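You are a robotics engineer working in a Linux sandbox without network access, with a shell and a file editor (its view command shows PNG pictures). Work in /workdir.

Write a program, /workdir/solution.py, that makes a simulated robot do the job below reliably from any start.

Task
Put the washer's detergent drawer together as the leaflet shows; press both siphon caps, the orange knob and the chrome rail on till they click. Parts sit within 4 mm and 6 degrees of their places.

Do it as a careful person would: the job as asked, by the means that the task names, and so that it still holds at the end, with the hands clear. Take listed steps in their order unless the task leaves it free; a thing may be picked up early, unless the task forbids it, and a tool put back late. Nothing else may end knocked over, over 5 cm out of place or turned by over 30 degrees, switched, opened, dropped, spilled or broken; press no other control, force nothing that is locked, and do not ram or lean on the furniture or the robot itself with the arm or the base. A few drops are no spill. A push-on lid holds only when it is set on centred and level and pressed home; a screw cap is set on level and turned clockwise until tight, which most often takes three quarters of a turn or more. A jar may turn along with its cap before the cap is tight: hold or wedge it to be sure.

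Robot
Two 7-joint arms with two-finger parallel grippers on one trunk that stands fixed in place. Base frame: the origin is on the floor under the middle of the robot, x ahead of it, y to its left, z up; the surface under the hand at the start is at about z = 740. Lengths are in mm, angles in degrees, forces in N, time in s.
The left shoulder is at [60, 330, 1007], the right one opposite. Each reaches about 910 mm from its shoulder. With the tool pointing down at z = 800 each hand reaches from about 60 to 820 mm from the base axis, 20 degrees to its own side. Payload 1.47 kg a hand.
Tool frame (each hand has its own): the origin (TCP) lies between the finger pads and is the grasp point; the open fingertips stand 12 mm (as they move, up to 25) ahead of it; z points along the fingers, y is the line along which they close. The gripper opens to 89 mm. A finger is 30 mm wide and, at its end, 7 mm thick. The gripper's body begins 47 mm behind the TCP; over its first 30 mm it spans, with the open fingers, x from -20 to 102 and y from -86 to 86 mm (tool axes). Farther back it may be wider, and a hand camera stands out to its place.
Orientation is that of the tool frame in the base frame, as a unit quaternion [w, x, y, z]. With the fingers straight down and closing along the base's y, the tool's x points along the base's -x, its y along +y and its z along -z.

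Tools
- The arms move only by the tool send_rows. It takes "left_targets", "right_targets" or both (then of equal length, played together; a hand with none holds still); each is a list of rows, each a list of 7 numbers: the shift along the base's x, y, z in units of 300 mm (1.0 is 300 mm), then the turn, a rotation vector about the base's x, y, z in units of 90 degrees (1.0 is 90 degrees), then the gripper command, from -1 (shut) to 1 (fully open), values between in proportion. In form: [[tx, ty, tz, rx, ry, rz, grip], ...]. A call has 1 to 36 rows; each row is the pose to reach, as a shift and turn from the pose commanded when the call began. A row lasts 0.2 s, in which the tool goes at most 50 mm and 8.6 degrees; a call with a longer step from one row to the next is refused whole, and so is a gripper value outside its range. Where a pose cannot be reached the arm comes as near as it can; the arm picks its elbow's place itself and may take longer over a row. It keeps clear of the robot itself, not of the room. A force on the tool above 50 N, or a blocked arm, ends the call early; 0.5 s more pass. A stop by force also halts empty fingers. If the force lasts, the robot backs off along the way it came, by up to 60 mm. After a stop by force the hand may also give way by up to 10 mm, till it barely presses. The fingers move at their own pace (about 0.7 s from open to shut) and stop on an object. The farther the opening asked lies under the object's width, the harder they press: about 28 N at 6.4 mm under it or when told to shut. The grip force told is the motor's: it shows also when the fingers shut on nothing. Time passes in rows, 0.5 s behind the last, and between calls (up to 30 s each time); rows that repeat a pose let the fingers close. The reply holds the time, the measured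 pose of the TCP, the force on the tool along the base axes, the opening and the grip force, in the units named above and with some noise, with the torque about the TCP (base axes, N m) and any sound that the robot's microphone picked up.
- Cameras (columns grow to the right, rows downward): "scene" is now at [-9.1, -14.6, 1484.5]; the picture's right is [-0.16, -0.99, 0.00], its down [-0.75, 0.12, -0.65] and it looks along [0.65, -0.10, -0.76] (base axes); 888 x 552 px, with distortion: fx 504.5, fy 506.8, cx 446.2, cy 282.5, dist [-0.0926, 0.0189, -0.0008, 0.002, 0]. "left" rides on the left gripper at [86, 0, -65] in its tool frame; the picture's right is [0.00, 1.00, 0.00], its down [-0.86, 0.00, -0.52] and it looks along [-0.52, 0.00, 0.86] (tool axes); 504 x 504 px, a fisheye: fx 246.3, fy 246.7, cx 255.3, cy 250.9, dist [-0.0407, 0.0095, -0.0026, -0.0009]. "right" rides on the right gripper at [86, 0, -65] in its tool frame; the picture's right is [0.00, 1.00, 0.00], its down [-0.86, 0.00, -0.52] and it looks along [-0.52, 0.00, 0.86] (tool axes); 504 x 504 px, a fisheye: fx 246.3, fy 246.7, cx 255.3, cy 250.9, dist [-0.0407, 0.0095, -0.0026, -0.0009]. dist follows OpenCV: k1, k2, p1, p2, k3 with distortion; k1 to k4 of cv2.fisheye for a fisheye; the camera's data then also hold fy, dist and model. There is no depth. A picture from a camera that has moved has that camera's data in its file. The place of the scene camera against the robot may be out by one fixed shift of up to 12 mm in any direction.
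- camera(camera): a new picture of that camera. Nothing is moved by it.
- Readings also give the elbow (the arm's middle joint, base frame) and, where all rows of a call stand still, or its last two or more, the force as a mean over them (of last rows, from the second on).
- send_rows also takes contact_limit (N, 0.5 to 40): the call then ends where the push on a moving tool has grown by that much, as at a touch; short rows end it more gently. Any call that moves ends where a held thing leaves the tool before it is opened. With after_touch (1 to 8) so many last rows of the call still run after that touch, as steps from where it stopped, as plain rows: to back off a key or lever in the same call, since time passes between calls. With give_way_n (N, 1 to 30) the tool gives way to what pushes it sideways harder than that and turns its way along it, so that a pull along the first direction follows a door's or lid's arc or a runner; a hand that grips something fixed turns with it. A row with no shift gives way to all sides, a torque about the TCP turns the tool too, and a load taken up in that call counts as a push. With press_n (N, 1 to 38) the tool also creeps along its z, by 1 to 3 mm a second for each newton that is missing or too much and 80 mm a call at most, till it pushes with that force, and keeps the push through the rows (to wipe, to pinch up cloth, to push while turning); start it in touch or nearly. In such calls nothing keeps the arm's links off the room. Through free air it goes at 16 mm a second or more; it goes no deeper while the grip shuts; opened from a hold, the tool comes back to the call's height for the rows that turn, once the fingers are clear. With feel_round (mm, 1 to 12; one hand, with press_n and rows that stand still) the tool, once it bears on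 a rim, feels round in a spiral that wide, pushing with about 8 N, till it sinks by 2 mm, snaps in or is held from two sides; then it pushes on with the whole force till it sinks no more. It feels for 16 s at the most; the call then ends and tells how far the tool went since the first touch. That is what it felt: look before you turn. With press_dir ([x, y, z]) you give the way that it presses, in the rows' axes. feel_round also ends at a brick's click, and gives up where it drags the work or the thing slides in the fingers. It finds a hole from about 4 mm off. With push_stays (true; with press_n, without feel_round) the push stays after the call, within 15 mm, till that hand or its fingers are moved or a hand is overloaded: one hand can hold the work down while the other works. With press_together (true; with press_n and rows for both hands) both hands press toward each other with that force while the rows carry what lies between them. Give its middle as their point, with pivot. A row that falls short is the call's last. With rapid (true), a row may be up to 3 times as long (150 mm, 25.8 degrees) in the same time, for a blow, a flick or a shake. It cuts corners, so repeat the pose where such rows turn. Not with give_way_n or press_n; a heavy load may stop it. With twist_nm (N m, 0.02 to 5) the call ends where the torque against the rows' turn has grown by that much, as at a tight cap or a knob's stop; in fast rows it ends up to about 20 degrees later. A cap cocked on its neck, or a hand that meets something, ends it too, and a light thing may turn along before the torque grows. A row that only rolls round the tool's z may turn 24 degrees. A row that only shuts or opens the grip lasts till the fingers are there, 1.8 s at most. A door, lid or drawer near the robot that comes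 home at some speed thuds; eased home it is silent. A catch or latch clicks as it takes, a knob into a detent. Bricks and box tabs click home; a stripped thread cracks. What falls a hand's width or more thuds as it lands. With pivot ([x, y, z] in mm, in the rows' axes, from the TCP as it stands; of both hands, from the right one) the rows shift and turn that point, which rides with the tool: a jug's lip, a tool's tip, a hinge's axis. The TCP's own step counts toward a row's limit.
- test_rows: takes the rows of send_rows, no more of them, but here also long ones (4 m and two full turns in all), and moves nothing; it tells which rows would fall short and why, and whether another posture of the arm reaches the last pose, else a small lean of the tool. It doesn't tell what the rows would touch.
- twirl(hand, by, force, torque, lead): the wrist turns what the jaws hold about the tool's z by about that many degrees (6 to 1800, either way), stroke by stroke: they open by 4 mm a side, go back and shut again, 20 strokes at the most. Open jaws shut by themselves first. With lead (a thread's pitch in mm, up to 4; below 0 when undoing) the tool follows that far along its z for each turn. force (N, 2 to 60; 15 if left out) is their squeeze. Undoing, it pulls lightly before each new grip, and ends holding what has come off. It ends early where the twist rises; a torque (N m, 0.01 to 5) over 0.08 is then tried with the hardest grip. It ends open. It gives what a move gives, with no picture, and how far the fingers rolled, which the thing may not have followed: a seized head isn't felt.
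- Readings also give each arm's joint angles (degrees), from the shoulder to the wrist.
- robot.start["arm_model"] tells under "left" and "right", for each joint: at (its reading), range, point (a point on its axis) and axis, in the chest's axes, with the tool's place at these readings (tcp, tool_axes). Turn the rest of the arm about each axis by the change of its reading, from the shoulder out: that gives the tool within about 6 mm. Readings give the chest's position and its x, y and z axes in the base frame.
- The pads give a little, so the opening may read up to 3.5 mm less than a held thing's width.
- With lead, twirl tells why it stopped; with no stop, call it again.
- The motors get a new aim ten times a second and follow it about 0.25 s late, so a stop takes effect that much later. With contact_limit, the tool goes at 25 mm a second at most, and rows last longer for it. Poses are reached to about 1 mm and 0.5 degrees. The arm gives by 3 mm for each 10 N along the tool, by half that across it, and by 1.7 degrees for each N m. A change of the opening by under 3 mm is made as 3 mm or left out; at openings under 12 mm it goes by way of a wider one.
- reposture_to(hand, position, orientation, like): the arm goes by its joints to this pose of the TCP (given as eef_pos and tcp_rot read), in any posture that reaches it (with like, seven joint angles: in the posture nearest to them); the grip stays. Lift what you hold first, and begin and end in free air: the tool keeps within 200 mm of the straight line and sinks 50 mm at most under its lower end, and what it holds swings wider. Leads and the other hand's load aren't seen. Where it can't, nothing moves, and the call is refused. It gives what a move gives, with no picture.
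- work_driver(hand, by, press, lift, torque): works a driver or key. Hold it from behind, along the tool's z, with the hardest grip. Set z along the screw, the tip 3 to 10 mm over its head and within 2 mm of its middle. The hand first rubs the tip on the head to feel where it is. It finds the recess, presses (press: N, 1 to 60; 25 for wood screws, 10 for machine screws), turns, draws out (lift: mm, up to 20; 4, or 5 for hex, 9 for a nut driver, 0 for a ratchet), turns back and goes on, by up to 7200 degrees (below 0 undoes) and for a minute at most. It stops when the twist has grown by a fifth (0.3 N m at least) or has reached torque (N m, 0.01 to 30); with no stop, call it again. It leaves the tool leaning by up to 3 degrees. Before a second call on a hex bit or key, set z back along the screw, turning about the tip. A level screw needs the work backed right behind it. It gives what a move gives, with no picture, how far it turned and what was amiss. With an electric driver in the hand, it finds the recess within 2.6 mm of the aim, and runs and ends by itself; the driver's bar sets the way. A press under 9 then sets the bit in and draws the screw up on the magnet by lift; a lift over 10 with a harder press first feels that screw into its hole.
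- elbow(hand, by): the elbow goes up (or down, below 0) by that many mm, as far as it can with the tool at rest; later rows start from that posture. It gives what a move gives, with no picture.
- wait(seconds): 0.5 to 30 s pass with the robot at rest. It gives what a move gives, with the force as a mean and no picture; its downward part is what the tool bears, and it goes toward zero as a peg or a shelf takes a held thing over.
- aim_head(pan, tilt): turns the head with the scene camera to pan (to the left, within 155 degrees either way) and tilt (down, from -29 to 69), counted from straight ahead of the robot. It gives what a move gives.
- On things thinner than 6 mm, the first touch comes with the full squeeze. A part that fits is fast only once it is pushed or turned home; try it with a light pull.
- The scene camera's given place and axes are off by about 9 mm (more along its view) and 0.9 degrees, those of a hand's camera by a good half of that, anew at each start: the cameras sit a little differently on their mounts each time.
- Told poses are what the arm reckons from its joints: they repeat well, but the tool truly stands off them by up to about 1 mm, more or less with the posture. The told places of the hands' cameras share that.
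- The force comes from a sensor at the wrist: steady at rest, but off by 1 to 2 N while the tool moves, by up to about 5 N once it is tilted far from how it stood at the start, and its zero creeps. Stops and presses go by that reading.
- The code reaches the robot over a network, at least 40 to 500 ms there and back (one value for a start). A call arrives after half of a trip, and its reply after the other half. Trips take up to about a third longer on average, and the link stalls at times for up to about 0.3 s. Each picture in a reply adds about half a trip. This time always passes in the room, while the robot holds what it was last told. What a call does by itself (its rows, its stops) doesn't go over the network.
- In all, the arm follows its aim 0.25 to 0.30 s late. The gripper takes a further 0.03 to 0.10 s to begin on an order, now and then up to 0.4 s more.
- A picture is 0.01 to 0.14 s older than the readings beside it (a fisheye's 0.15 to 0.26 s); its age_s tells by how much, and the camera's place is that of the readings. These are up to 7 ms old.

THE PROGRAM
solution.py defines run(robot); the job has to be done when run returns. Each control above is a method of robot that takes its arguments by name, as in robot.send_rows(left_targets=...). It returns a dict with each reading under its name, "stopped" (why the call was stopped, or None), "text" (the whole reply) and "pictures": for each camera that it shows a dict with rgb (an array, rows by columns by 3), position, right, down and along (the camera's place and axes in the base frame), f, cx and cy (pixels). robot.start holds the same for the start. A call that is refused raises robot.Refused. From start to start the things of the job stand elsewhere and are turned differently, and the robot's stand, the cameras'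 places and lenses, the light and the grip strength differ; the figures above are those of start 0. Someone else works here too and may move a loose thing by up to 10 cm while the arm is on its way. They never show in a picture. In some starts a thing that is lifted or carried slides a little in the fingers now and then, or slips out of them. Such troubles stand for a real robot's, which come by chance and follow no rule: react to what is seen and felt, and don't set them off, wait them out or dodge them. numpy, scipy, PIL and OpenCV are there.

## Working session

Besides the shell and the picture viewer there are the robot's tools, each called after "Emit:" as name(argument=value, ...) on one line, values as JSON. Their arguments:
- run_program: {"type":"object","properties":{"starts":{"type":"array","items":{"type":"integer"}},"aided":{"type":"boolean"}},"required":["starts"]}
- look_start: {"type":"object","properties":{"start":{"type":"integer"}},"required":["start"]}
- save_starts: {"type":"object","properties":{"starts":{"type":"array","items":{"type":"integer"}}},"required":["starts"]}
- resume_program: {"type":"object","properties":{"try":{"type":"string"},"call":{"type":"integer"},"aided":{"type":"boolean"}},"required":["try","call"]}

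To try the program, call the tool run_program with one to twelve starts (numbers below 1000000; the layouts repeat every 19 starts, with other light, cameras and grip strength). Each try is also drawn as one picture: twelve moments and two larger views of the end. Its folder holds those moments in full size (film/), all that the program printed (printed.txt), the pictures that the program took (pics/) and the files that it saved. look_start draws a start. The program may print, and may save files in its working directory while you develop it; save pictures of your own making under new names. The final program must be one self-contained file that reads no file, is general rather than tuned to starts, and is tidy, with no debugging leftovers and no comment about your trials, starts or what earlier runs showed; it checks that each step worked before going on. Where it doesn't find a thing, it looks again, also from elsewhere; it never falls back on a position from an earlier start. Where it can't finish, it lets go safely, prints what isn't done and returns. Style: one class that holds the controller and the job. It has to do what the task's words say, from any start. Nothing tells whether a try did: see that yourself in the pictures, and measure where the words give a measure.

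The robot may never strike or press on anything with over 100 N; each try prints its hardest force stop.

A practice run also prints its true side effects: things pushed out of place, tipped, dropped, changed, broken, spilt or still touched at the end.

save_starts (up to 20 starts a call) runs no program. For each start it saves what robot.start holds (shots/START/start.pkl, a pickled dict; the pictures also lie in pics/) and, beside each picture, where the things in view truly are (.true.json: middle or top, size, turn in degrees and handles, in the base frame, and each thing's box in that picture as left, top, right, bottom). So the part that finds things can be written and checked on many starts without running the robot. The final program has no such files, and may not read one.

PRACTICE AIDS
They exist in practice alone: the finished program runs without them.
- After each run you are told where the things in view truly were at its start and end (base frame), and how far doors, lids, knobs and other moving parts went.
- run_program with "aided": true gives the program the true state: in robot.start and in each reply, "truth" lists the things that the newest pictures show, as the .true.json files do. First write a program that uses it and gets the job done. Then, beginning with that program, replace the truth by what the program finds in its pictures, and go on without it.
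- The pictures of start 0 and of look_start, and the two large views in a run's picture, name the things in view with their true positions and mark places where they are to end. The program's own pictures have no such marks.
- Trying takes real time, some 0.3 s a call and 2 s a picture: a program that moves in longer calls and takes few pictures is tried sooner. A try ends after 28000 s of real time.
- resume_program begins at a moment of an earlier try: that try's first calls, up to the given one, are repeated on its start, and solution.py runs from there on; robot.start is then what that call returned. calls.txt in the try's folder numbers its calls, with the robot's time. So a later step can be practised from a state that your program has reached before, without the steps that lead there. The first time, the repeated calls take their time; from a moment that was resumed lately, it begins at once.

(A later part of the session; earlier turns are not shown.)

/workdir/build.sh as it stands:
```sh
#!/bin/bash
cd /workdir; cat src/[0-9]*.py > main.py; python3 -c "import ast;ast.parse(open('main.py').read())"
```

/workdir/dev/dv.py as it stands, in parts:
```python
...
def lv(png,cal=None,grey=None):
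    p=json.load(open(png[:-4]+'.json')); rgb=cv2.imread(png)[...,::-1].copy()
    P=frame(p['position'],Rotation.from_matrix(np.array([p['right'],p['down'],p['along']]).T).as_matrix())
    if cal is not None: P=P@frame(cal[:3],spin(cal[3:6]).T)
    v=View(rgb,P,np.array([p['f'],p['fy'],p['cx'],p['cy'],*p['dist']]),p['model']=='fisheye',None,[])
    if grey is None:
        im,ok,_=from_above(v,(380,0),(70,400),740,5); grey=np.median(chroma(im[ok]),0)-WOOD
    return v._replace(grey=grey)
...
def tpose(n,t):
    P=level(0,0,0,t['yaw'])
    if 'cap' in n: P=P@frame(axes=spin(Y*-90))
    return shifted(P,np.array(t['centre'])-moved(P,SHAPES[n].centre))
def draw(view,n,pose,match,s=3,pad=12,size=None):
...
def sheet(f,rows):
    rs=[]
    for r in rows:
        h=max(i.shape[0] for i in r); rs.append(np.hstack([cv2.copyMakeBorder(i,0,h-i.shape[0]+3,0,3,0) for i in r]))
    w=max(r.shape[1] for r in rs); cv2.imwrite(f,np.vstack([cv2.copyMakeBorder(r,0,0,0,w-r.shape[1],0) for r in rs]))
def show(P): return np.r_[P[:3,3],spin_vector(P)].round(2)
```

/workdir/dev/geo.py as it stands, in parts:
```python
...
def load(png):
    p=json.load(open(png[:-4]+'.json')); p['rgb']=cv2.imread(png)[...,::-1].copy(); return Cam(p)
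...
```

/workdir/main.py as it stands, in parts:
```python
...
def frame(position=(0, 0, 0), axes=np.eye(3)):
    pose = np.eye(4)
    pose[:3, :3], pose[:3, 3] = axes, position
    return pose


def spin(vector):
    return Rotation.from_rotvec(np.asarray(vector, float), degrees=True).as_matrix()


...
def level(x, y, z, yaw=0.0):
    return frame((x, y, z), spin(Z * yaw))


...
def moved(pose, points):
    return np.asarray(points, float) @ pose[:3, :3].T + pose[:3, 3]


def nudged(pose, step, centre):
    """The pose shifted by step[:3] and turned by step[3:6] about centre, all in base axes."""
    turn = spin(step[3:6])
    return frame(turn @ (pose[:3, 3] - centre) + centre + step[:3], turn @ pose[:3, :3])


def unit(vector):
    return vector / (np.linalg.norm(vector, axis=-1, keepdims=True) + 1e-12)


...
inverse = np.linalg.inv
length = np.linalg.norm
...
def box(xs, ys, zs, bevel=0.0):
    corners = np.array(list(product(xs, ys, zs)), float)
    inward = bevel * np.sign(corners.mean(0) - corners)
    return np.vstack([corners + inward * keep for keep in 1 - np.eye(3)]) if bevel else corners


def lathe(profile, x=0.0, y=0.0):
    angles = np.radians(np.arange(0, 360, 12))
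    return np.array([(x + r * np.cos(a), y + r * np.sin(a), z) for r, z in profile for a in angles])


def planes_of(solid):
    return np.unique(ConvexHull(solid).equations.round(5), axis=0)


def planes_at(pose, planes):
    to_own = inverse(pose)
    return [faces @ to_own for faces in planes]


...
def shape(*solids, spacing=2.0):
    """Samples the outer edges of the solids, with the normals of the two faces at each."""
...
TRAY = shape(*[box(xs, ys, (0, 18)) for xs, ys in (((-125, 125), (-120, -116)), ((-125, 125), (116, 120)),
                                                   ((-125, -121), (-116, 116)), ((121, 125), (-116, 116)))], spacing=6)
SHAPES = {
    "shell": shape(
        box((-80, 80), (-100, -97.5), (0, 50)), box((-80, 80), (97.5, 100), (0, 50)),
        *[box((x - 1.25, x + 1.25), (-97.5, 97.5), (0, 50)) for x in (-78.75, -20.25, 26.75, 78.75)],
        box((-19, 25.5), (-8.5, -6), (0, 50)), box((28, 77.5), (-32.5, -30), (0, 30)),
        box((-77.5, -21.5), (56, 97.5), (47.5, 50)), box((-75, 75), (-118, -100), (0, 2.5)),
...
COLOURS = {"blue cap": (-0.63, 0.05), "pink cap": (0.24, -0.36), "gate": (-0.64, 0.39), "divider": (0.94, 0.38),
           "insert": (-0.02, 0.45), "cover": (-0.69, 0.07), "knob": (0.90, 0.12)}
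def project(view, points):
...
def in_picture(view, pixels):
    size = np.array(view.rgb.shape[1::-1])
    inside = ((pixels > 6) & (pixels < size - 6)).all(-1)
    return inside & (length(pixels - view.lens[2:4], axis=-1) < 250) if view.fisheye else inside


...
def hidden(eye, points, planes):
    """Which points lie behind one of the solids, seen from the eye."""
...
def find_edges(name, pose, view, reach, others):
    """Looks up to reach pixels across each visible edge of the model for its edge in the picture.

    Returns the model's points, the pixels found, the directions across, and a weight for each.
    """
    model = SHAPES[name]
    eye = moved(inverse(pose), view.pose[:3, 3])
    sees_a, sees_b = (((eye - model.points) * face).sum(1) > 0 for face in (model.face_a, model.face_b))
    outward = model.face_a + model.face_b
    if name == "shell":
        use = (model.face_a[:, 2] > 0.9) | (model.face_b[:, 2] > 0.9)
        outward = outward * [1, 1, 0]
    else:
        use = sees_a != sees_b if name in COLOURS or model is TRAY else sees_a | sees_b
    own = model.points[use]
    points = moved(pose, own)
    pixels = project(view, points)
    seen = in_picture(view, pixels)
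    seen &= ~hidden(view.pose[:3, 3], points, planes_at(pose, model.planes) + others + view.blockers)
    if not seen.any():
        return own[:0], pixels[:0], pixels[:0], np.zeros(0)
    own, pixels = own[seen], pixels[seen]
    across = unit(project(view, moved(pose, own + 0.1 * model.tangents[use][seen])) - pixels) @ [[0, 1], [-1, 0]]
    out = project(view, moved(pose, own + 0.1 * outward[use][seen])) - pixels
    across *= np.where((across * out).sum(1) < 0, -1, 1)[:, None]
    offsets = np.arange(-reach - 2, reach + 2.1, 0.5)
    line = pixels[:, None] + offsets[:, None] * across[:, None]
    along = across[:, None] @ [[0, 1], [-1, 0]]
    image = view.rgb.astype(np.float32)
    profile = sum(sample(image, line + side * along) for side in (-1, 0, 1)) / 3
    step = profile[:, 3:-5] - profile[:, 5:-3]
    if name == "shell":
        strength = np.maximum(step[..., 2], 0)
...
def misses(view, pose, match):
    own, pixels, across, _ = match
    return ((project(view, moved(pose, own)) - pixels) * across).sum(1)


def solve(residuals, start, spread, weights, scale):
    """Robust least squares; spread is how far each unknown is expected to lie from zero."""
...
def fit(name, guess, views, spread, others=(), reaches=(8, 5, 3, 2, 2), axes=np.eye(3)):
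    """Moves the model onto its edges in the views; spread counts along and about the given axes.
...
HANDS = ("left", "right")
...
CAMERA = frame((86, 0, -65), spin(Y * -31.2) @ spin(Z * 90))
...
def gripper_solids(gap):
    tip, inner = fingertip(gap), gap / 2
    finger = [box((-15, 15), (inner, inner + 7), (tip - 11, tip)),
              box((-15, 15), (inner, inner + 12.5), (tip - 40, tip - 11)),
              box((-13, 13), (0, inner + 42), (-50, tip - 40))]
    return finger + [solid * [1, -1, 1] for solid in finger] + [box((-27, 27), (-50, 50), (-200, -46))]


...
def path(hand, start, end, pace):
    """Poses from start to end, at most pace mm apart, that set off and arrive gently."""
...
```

View /tmp/m.png

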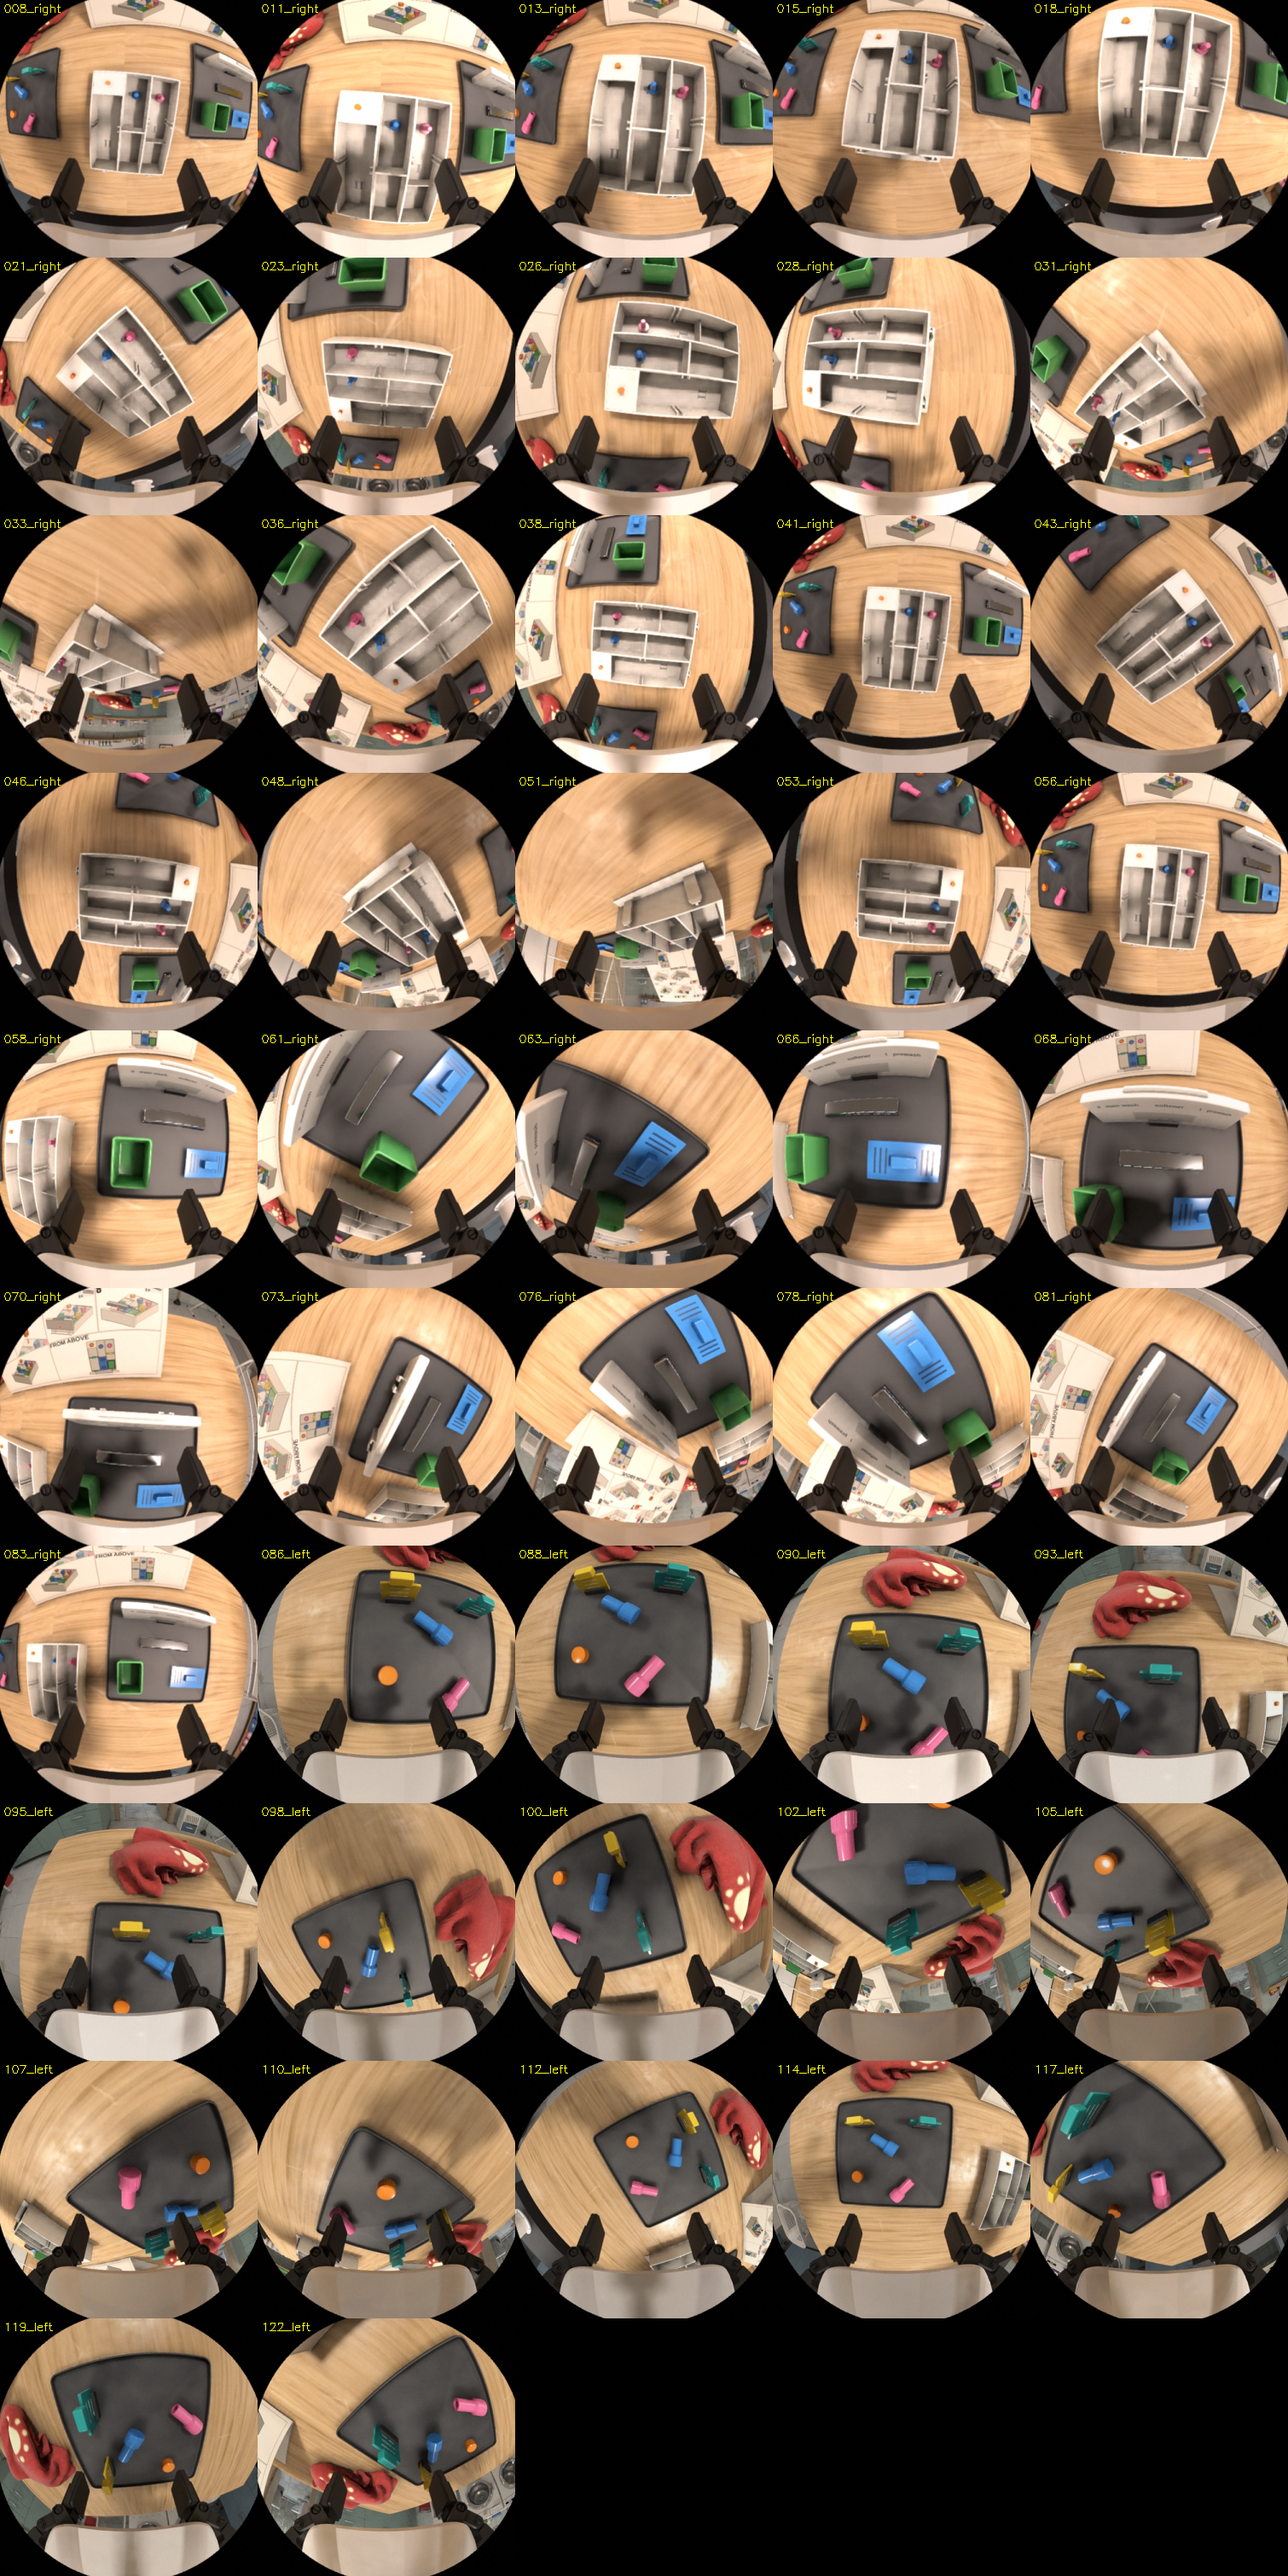

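```bash
cd /workdir && python3 - <<'E'
import re
s=open('src/2_vision.py').read()
old=s[s.index('    outward = model.face_a + model.face_b\n'):s.index('    if not seen.any():')]
new='''    outward = model.face_a + model.face_b
    if name == "shell":
        use = (model.face_a[:, 2] > 0.9) | (model.face_b[:, 2] > 0.9)
        outward = outward * [1, 1, 0]
    elif name in COLOURS or model is TRAY:
        use = sees_a != sees_b
        ray = unit(model.points[use] - eye)
        aside = unit(outward[use] - ray * (outward[use] * ray).sum(1, keepdims=True))
        use[use] = ~hidden(eye, eye + 3 * (model.points[use] + 1.5 * aside - eye), model.planes)
    else:
        use = sees_a | sees_b
    own = model.points[use]
    points = moved(pose, own)
    pixels = project(view, points)
    seen = in_picture(view, pixels)
    seen &= ~hidden(view.pose[:3, 3], points, planes_at(pose, model.planes) + others + view.blockers)
'''
s=s.replace(old,new); open('src/2_vision.py','w').write(s)
E
./build.sh; cat > dev/dims.py <<'E'
from dv import *
import main
from scipy.spatial import cKDTree
def dimfit(name,make,p0,pose,views,spread=(3,3,3,1,1,3),others=(),poses=None,free=None):
    "joint fit of dimensions and pose(s); views may be a list of lists (one pose each)"
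    keys=list(p0); p=np.array([p0[k] for k in keys],float)
    groups=views if poses else [views]; poses=list(poses) if poses else [pose]
    for it,reach in enumerate((4,3,2,2,2)):
        S=make(**dict(zip(keys,p))); SHAPES[name]=S
        if 'tray' in name: main.TRAY=S
        D=[]
        for i in range(len(p)):
            q=p.copy(); q[i]+=.1; S2=make(**dict(zip(keys,q)))
            feat=lambda s:np.c_[s.points,20*(s.face_a+s.face_b)]
            j=cKDTree(feat(S2)).query(feat(S))[1]; d=S2.points[j]-S.points; d-=S.tangents*(d*S.tangents).sum(1,keepdims=True); d[length(d,axis=1)>.3]=0; D.append(d/.1)
        D=np.array(D); tree=cKDTree(S.points)
        M=[[find_edges(name,P,v,reach,list(others)) for v in g] for P,g in zip(poses,groups)]
        I=[[tree.query(m[0])[1] if len(m[0]) else np.zeros(0,int) for m in ms] for ms in M]
        n=len(p)
        def res(x):
            out=[]
            for k,(P,g) in enumerate(zip(poses,groups)):
                Q=nudged(P,x[n+6*k:n+6*k+6],P[:3,3])
                out+=[misses(v,Q,(m[0]+np.tensordot(x[:n],D[:,i],1),)+m[1:]) for v,m,i in zip(g,M[k],I[k])]
            return np.concatenate(out)
        w=np.concatenate([m[3] for ms in M for m in ms])
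        x=solve(res,np.zeros(n+6*len(poses)),np.r_[np.full(n,1.),np.tile(spread,len(poses))],w,max(.6,reach/3))
        p+=x[:n]; poses=[nudged(P,x[n+6*k:n+6*k+6],P[:3,3]) for k,P in enumerate(poses)]; r=res(x)
    print(name,dict(zip(keys,p.round(2).tolist())),[show(P) for P in poses],'score',round(np.mean(w*(abs(r)<1)),2),'med',round(np.median(abs(r[w>.3])),2))
    return poses,M
E
cat > /tmp/d1.py <<'E'
import sys; sys.path.insert(0,'/workdir/dev')
from dims import *
cal=json.load(open('/workdir/runs/005_start9/cal.json'))
def vs(h,ns):
    out=[]
    for n in ns:
        v=lv(f'/workdir/runs/005_start9/pics/{n:03d}_{h}.png',np.array(cal[h]),G[h]); tool=v.pose@inverse(frame(cal[h][:3],spin(cal[h][3:6]).T))@inverse(CAMERA)
        out.append(v._replace(blockers=[planes_of(moved(tool,s)) for s in gripper_solids(89)]))
    return out
G={h:lv(f'/workdir/runs/005_start9/pics/000_{h}.png').grey for h in HANDS}
L=vs('left',[86,88,90,93,95,98,100,102,105,107,110,112,114,117,119,122]); R=vs('right',[58,61,63,66,68,70,73,76,78,81,83])
TT={'gate':([727,147,775],-93),'divider':([733,267,775],-93),'insert':([611,-286,773],-93),'cover':([603,-421,756],-3),'panel':([740,-364,782],-93),'knob':([624,282,752],-93),'rail':([676,-360,751],-93),'left tray':([670,210,749],-93),'pink cap':([594,187,757],-43)}
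P={n:tpose(n,{'centre':c,'yaw':y}) for n,(c,y) in TT.items()}
P['left tray']=level(670,210,740,-93)
for n in ('gate','divider','insert','cover','panel','knob','rail'): P[n][2,3]=744
rows=[]
def go(n,make,p0,V,spread=(3,3,.01,.3,.3,3),others=()):
    g=fit(n,P[n],V,(3,3,.01,.3,.3,3) if 'cap' not in n else (3,3,3,10,10,10),others).pose
    Q,M=dimfit(n,make,p0,g,V,spread,others)
    rows.append([draw(v,n,Q[0],m,size=230) for v,m in list(zip(V,M[0]))[::2][:7]])
hold=lambda n:[planes_of(moved(P[n],box((-40,40),(-5,5),(-1,14))))]
plate=lambda w,t,h,tw,tt,th:shape(box((-w,w),(-t,t),(0,h)),box((-tw,tw),(-tt,tt),(h,th),1))
go('gate',plate,dict(w=27,t=1.75,h=45,tw=13,tt=6,th=62),L,others=hold('gate'))
go('divider',plate,dict(w=24,t=1.75,h=45,tw=13,tt=6,th=62),L,others=hold('divider'))
go('knob',lambda r,h,r2,h2:shape(lathe([(r,0),(r,h),(r2,h2)])),dict(r=12,h=14,r2=10.5,h2=15.5),L)
go('pink cap',lambda r,h,R,h2,h3,r3,h4:shape(lathe([(r,0),(r,h)]),lathe([(r,h),(R,h2),(R,h3),(r3,h4)])),dict(r=9,h=30,R=13,h2=34,h3=52.5,r3=11.5,h4=54),L,spread=(3,3,3,3,3,3))
go('insert',lambda a,b,h,bv:shape(box((-a,a),(-b,b),(0,h),bv)),dict(a=23,b=30,h=58,bv=1.5),R)
go('cover',lambda a,b,h0,h1,ha,hb,h2:shape(box((-21,21),(-43,43),(0,h0)),box((-a,a),(-b,b),(h0,h1)),box((-ha,ha),(-hb,hb),(h1,h2),1)),dict(a=24.5,b=46,h0=7,h1=10,ha=7,hb=15,h2=25),R)
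go('rail',lambda a,b,h:shape(box((-a,a),(-b,b),(0,h))),dict(a=55,b=11,h=15),R)
go('panel',lambda a,b,h,ra,rb,rh:shape(box((-a,a),(-b,b),(0,h)),box((-ra,ra),(-rb,rb),(h,rh)),box((-62,-38),(b,14.5),(0,46)),box((38,62),(b,14.5),(0,46)),spacing=3),dict(a=95,b=6,h=70,ra=39,rb=2.5,rh=77),R)
sheet('/tmp/s.png',rows)
E
python3 /tmp/d1.py
```

```text
gate {'w': 26.3, 't': 1.85, 'h': 44.62, 'tw': 12.56, 'tt': 5.73, 'th': 60.76} [array([725.66, 146.34, 744.  ,  -0.16,   0.42, -92.9 ])] score 0.83 med 0.34
divider {'w': 23.73, 't': 1.73, 'h': 44.9, 'tw': 12.96, 'tt': 5.78, 'th': 60.87} [array([732.32, 265.86, 744.  ,  -0.09,   0.14, -93.07])] score 0.85 med 0.36
knob {'r': 12.0, 'h': 13.38, 'r2': 9.92, 'h2': 15.8} [array([623.03, 282.15, 744.  ,   0.28,   0.4 , -91.35])] score 0.88 med 0.29
pink cap {'r': 9.3, 'h': 29.37, 'R': 13.35, 'h2': 34.83, 'h3': 52.32, 'r3': 12.47, 'h4': 53.81} [array([612.89, 168.67, 756.17, -26.98, -88.25, -40.98])] score 0.9 med 0.32
insert {'a': 22.22, 'b': 30.13, 'h': 57.7, 'bv': 1.82} [array([ 611.91, -285.42,  744.  ,    0.81,   -0.74,  -91.75])] score 0.45 med 0.42
cover {'a': 24.1, 'b': 45.83, 'h0': 10.09, 'h1': 11.31, 'ha': 7.0, 'hb': 15.0, 'h2': 25.0} [array([ 603.03, -421.7 ,  744.01,   -0.09,   -0.07,   -3.46])] score 0.83 med 0.2
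rail {'a': 53.91, 'b': 10.22, 'h': 13.69} [array([ 676.69, -360.96,  743.99,    1.  ,    0.75,  -93.42])] score 0.77 med 0.47
panel {'a': 94.47, 'b': 6.68, 'h': 68.35, 'ra': 38.91, 'rb': 3.48, 'rh': 75.49} [array([ 737.61, -364.85,  743.96,    0.81,   -0.87,  -93.5 ])] score 0.77 med 0.35
```

View /tmp/s.png

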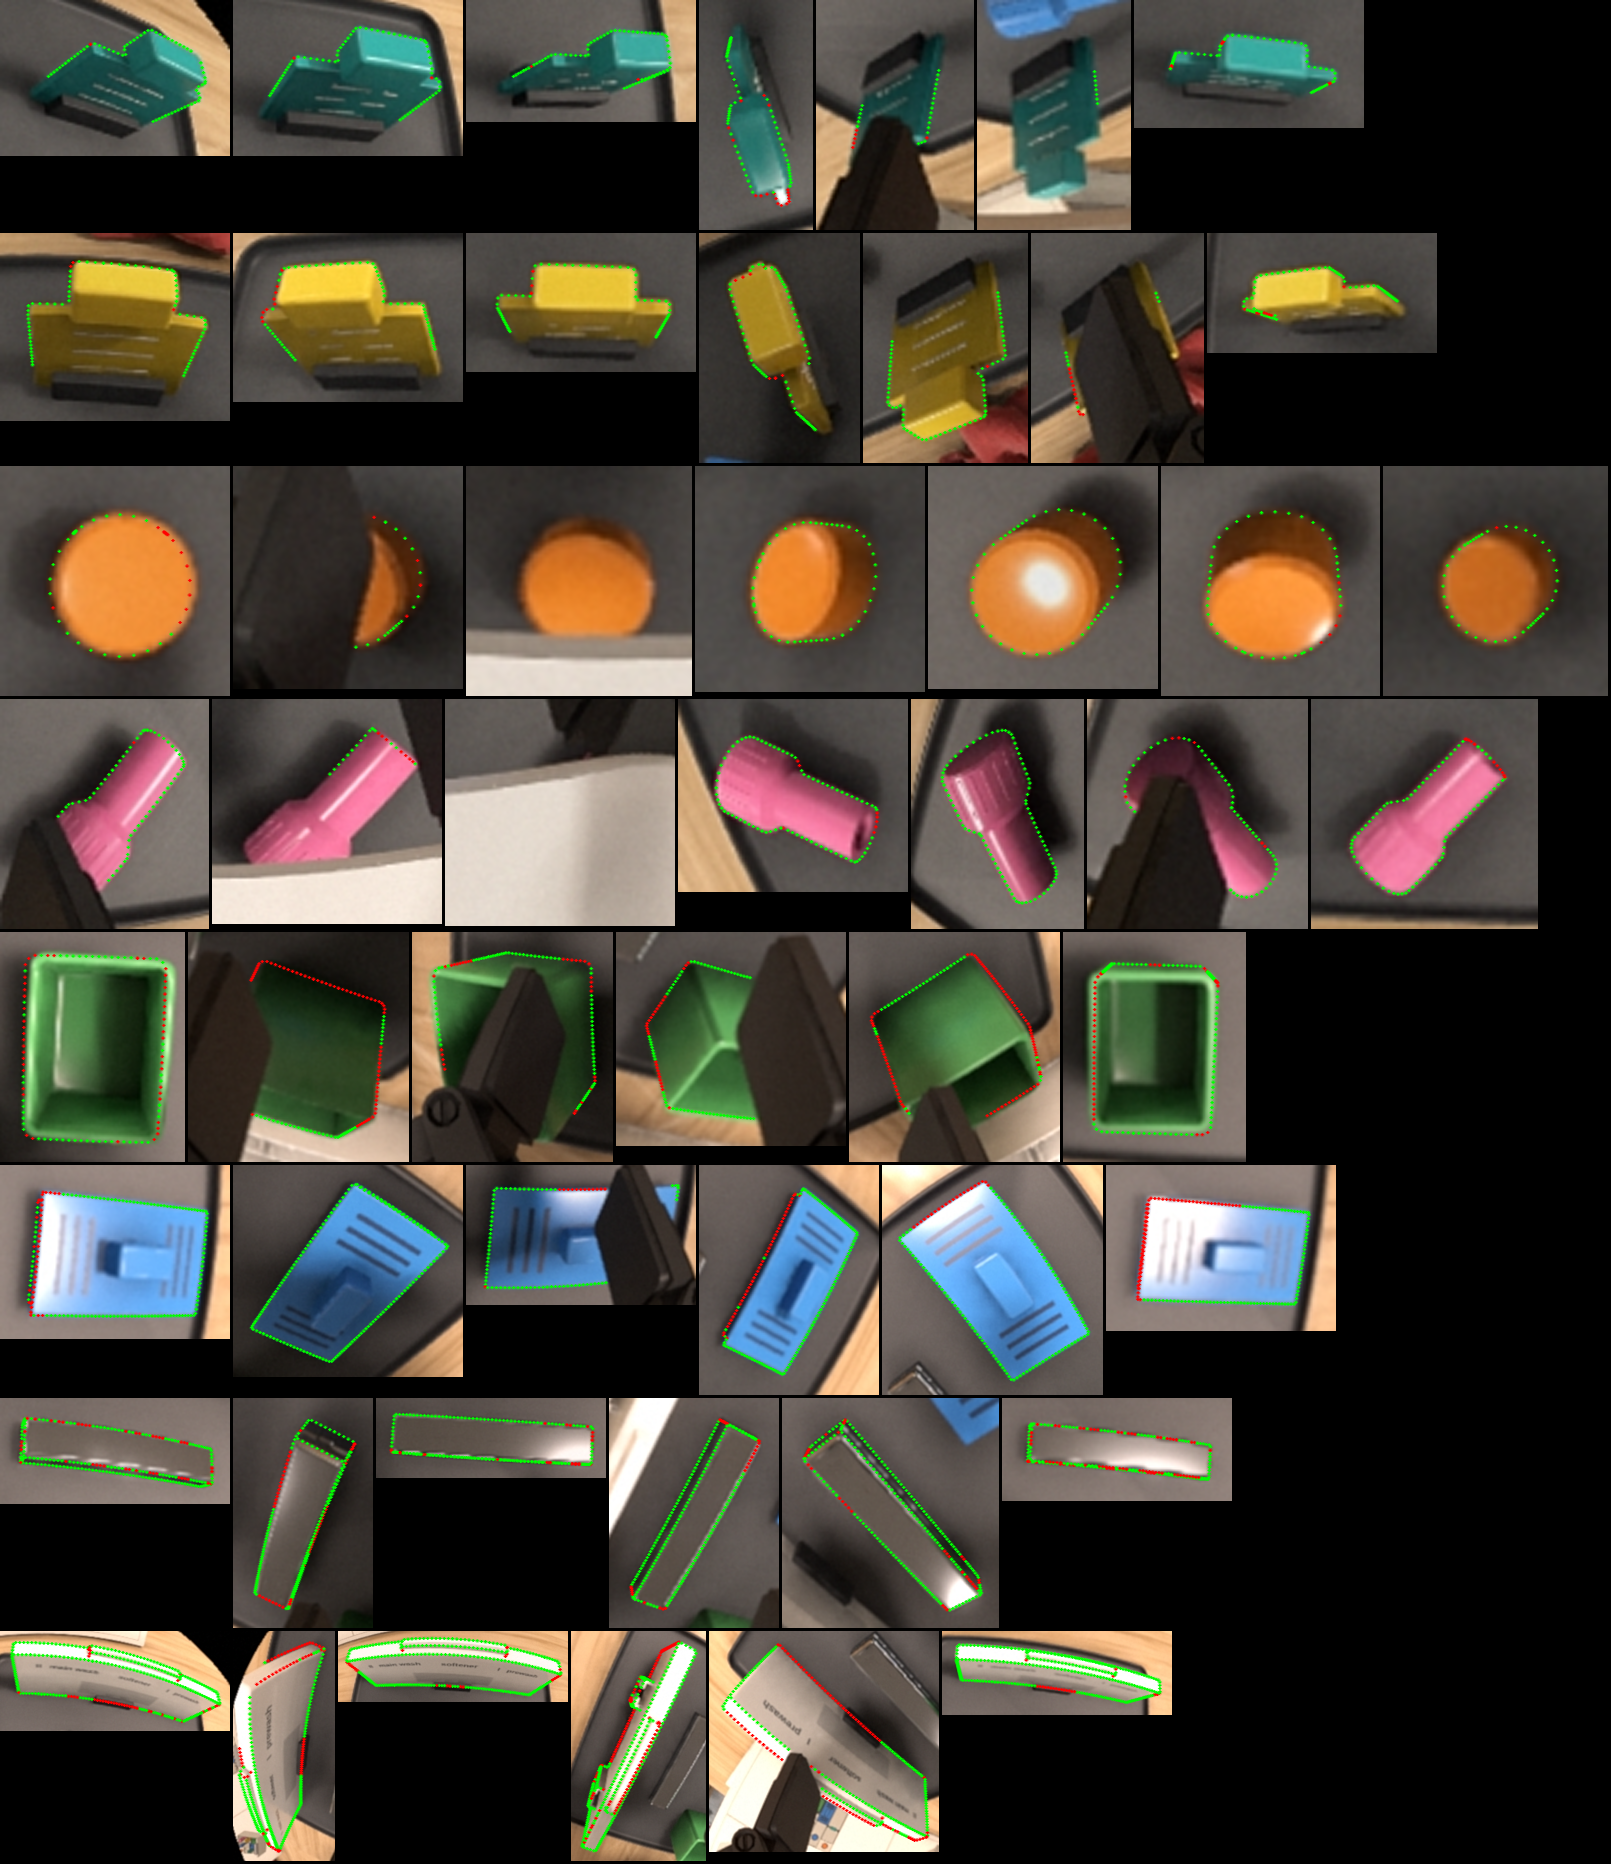

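```bash
cd /workdir && python3 - <<'E'
s=open('src/3_hand.py').read()
s=s.replace("box((-13, 13), (0, inner + 42), (-50, tip - 40))]","np.vstack([box((-13, 13), (inner, inner + 42), (tip - 40,)), box((-13, 13), (6, 50), (-50,))])]")
open('src/3_hand.py','w').write(s)
s=open('/tmp/d1.py').read()
s=s[:s.index("hold=lambda")]+'''
go('insert',lambda a,b,h,a0,b0,h0:shape(np.vstack([box((-a,a),(-b,b),(h0,h),1.5),box((-a0,a0),(-b0,b0),(0,))])),dict(a=23,b=30,h=58,a0=20,b0=27,h0=40),R)
go('insert',lambda a,b,h,a0,b0:shape(np.vstack([box((-a,a),(-b,b),(h-3.1,h),1.5),box((-a0,a0),(-b0,b0),(0,))])),dict(a=23,b=30,h=58,a0=20,b0=27),R)
import main
SHAPES['left tray']=main.TRAY=shape(box((-125,125),(-120,120),(0,10)),spacing=6)
go('left tray',lambda a,b,h,bv:shape(box((-a,a),(-b,b),(0,h),bv),spacing=6),dict(a=125,b=120,h=10,bv=1),L)
sheet('/tmp/s.png',rows)
'''
open('/tmp/d2.py','w').write(s)
E
./build.sh; python3 /tmp/d2.py
```

```text
insert {'a': 21.71, 'b': 29.98, 'h': 58.14, 'a0': 21.52, 'b0': 29.29, 'h0': 40.84} [array([ 612.33, -285.38,  744.  ,    1.46,   -0.75,  -92.29])] score 0.44 med 0.5
insert {'a': 21.68, 'b': 30.0, 'h': 58.18, 'a0': 21.6, 'b0': 29.11} [array([ 612.54, -285.35,  744.01,    1.71,   -0.86,  -92.32])] score 0.44 med 0.5
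left tray {'a': 124.76, 'b': 120.04, 'h': 11.42, 'bv': 1.7} [array([669.44, 209.47, 740.  ,  -0.08,   0.34, -93.05])] score 0.84 med 0.31
```

View /tmp/s.png

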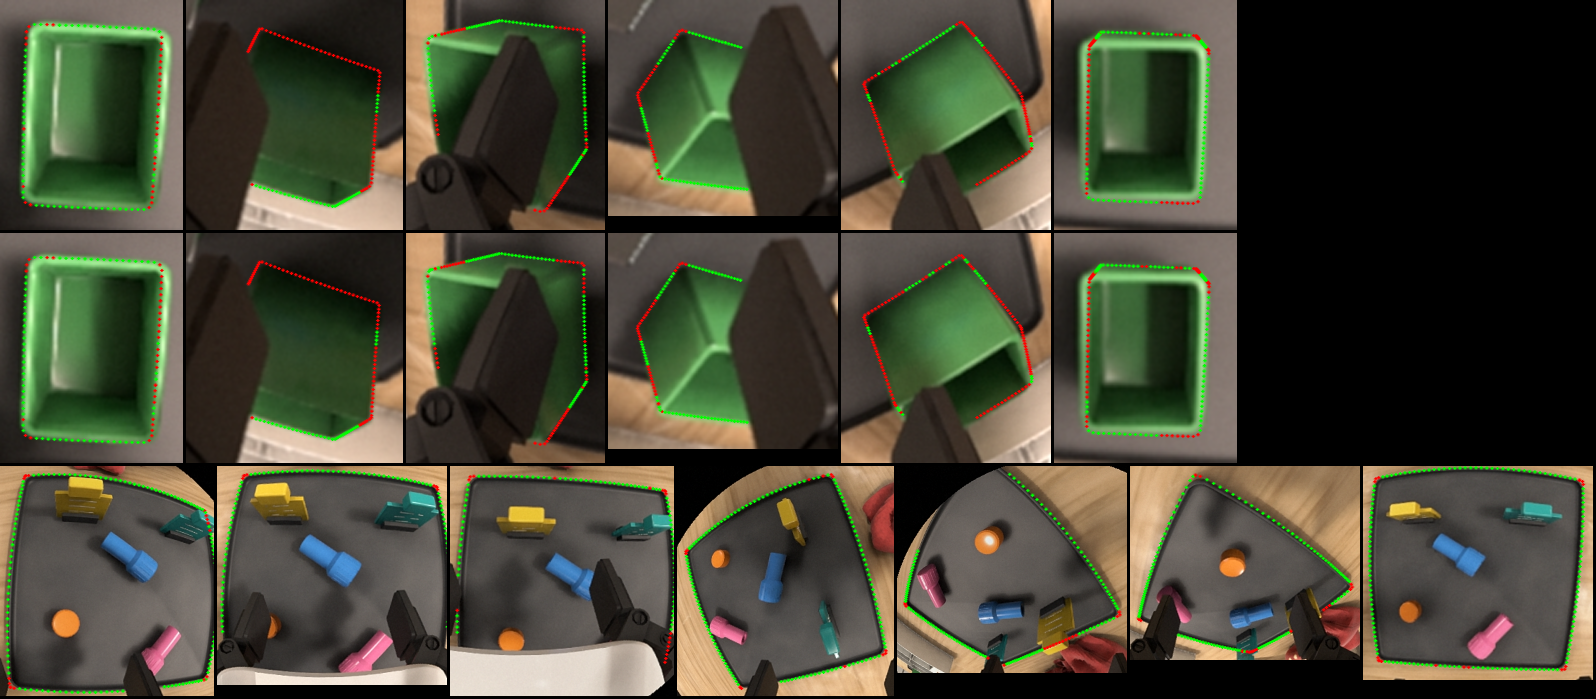

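```bash
cd /workdir && cat > /tmp/d3.py <<'E'
exec(open('/tmp/d1.py').read().split("rows=[]")[0])
R2=vs('right',[58,61,63,66,76,78,81,83,8,11,13,15,21,23,26,31,36,38,43,56])
ims=[draw(v,'insert',P['insert'],None,size=330,pad=8) for v in R2[:15]]
ims=[np.clip((i/255.)**.7*255,0,255).astype(np.uint8) for i in ims]
sheet('/tmp/s.png',[ims[:5],ims[5:10],ims[10:]])
E
python3 /tmp/d3.py
```

```text
(no output)
```

View /tmp/s.png

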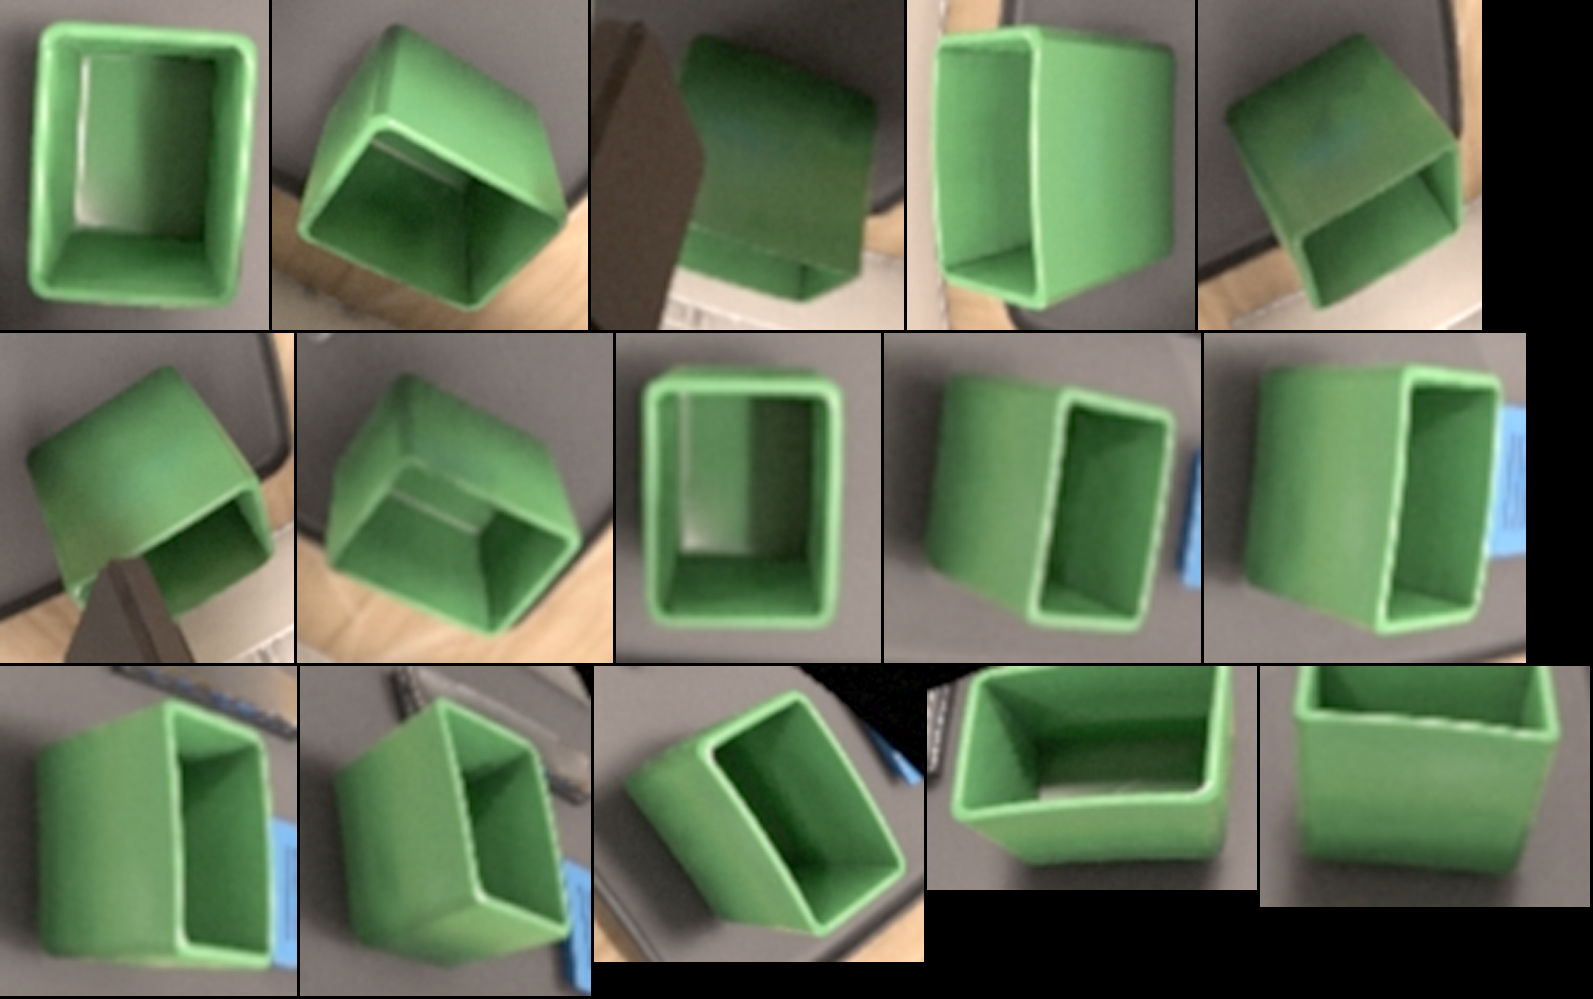

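```bash
cd /workdir && cat > /tmp/d3.py <<'E'
exec(open('/tmp/d1.py').read().split("hold=lambda")[0])
R2=vs('right',[58,61,66,76,78,81,83,8,11,13,15,21,41,31,36,38,43,56])
def rounded(a,b,r,prof):
    an=np.radians(np.arange(0,91,30))
    return np.array([(sx*(a-r+(r-i)*np.cos(t)),sy*(b-r+(r-i)*np.sin(t)),z) for i,z in prof for t in an for sx in(1,-1) for sy in (1,-1)])
go('insert',lambda a,b,h,r,i,z:shape(rounded(a,b,r,[(i,0),(0,z),(0,h)])),dict(a=23,b=30,h=58,r=4,i=1.5,z=4),R2)
Q,M=dimfit('insert',lambda a,b,h,r,a0,b0:shape(np.vstack([rounded(a,b,r,[(0,h)]),rounded(a0,b0,r,[(0,0)])])),dict(a=23,b=30,h=58,r=4,a0=22,b0=29),P['insert'],R2,(3,3,.01,.01,.01,3))
ims=[draw(v,'insert',Q[0],m,size=300) for v,m in zip(R2,M[0])]
sheet('/tmp/s.png',[ims[:6],ims[6:12],ims[12:]])
E
python3 /tmp/d3.py
```

```text
insert {'a': 22.75, 'b': 29.71, 'h': 58.1, 'r': 4.92, 'i': 0.95, 'z': 1.76} [array([ 611.69, -286.84,  744.01,    0.5 ,    0.08,  -93.33])] score 0.61 med 0.26
insert {'a': 21.46, 'b': 29.92, 'h': 57.21, 'r': 3.85, 'a0': 20.91, 'b0': 29.55} [array([ 611.54, -285.95,  744.01,    0.01,   -0.01,  -93.09])] score 0.6 med 0.31
```

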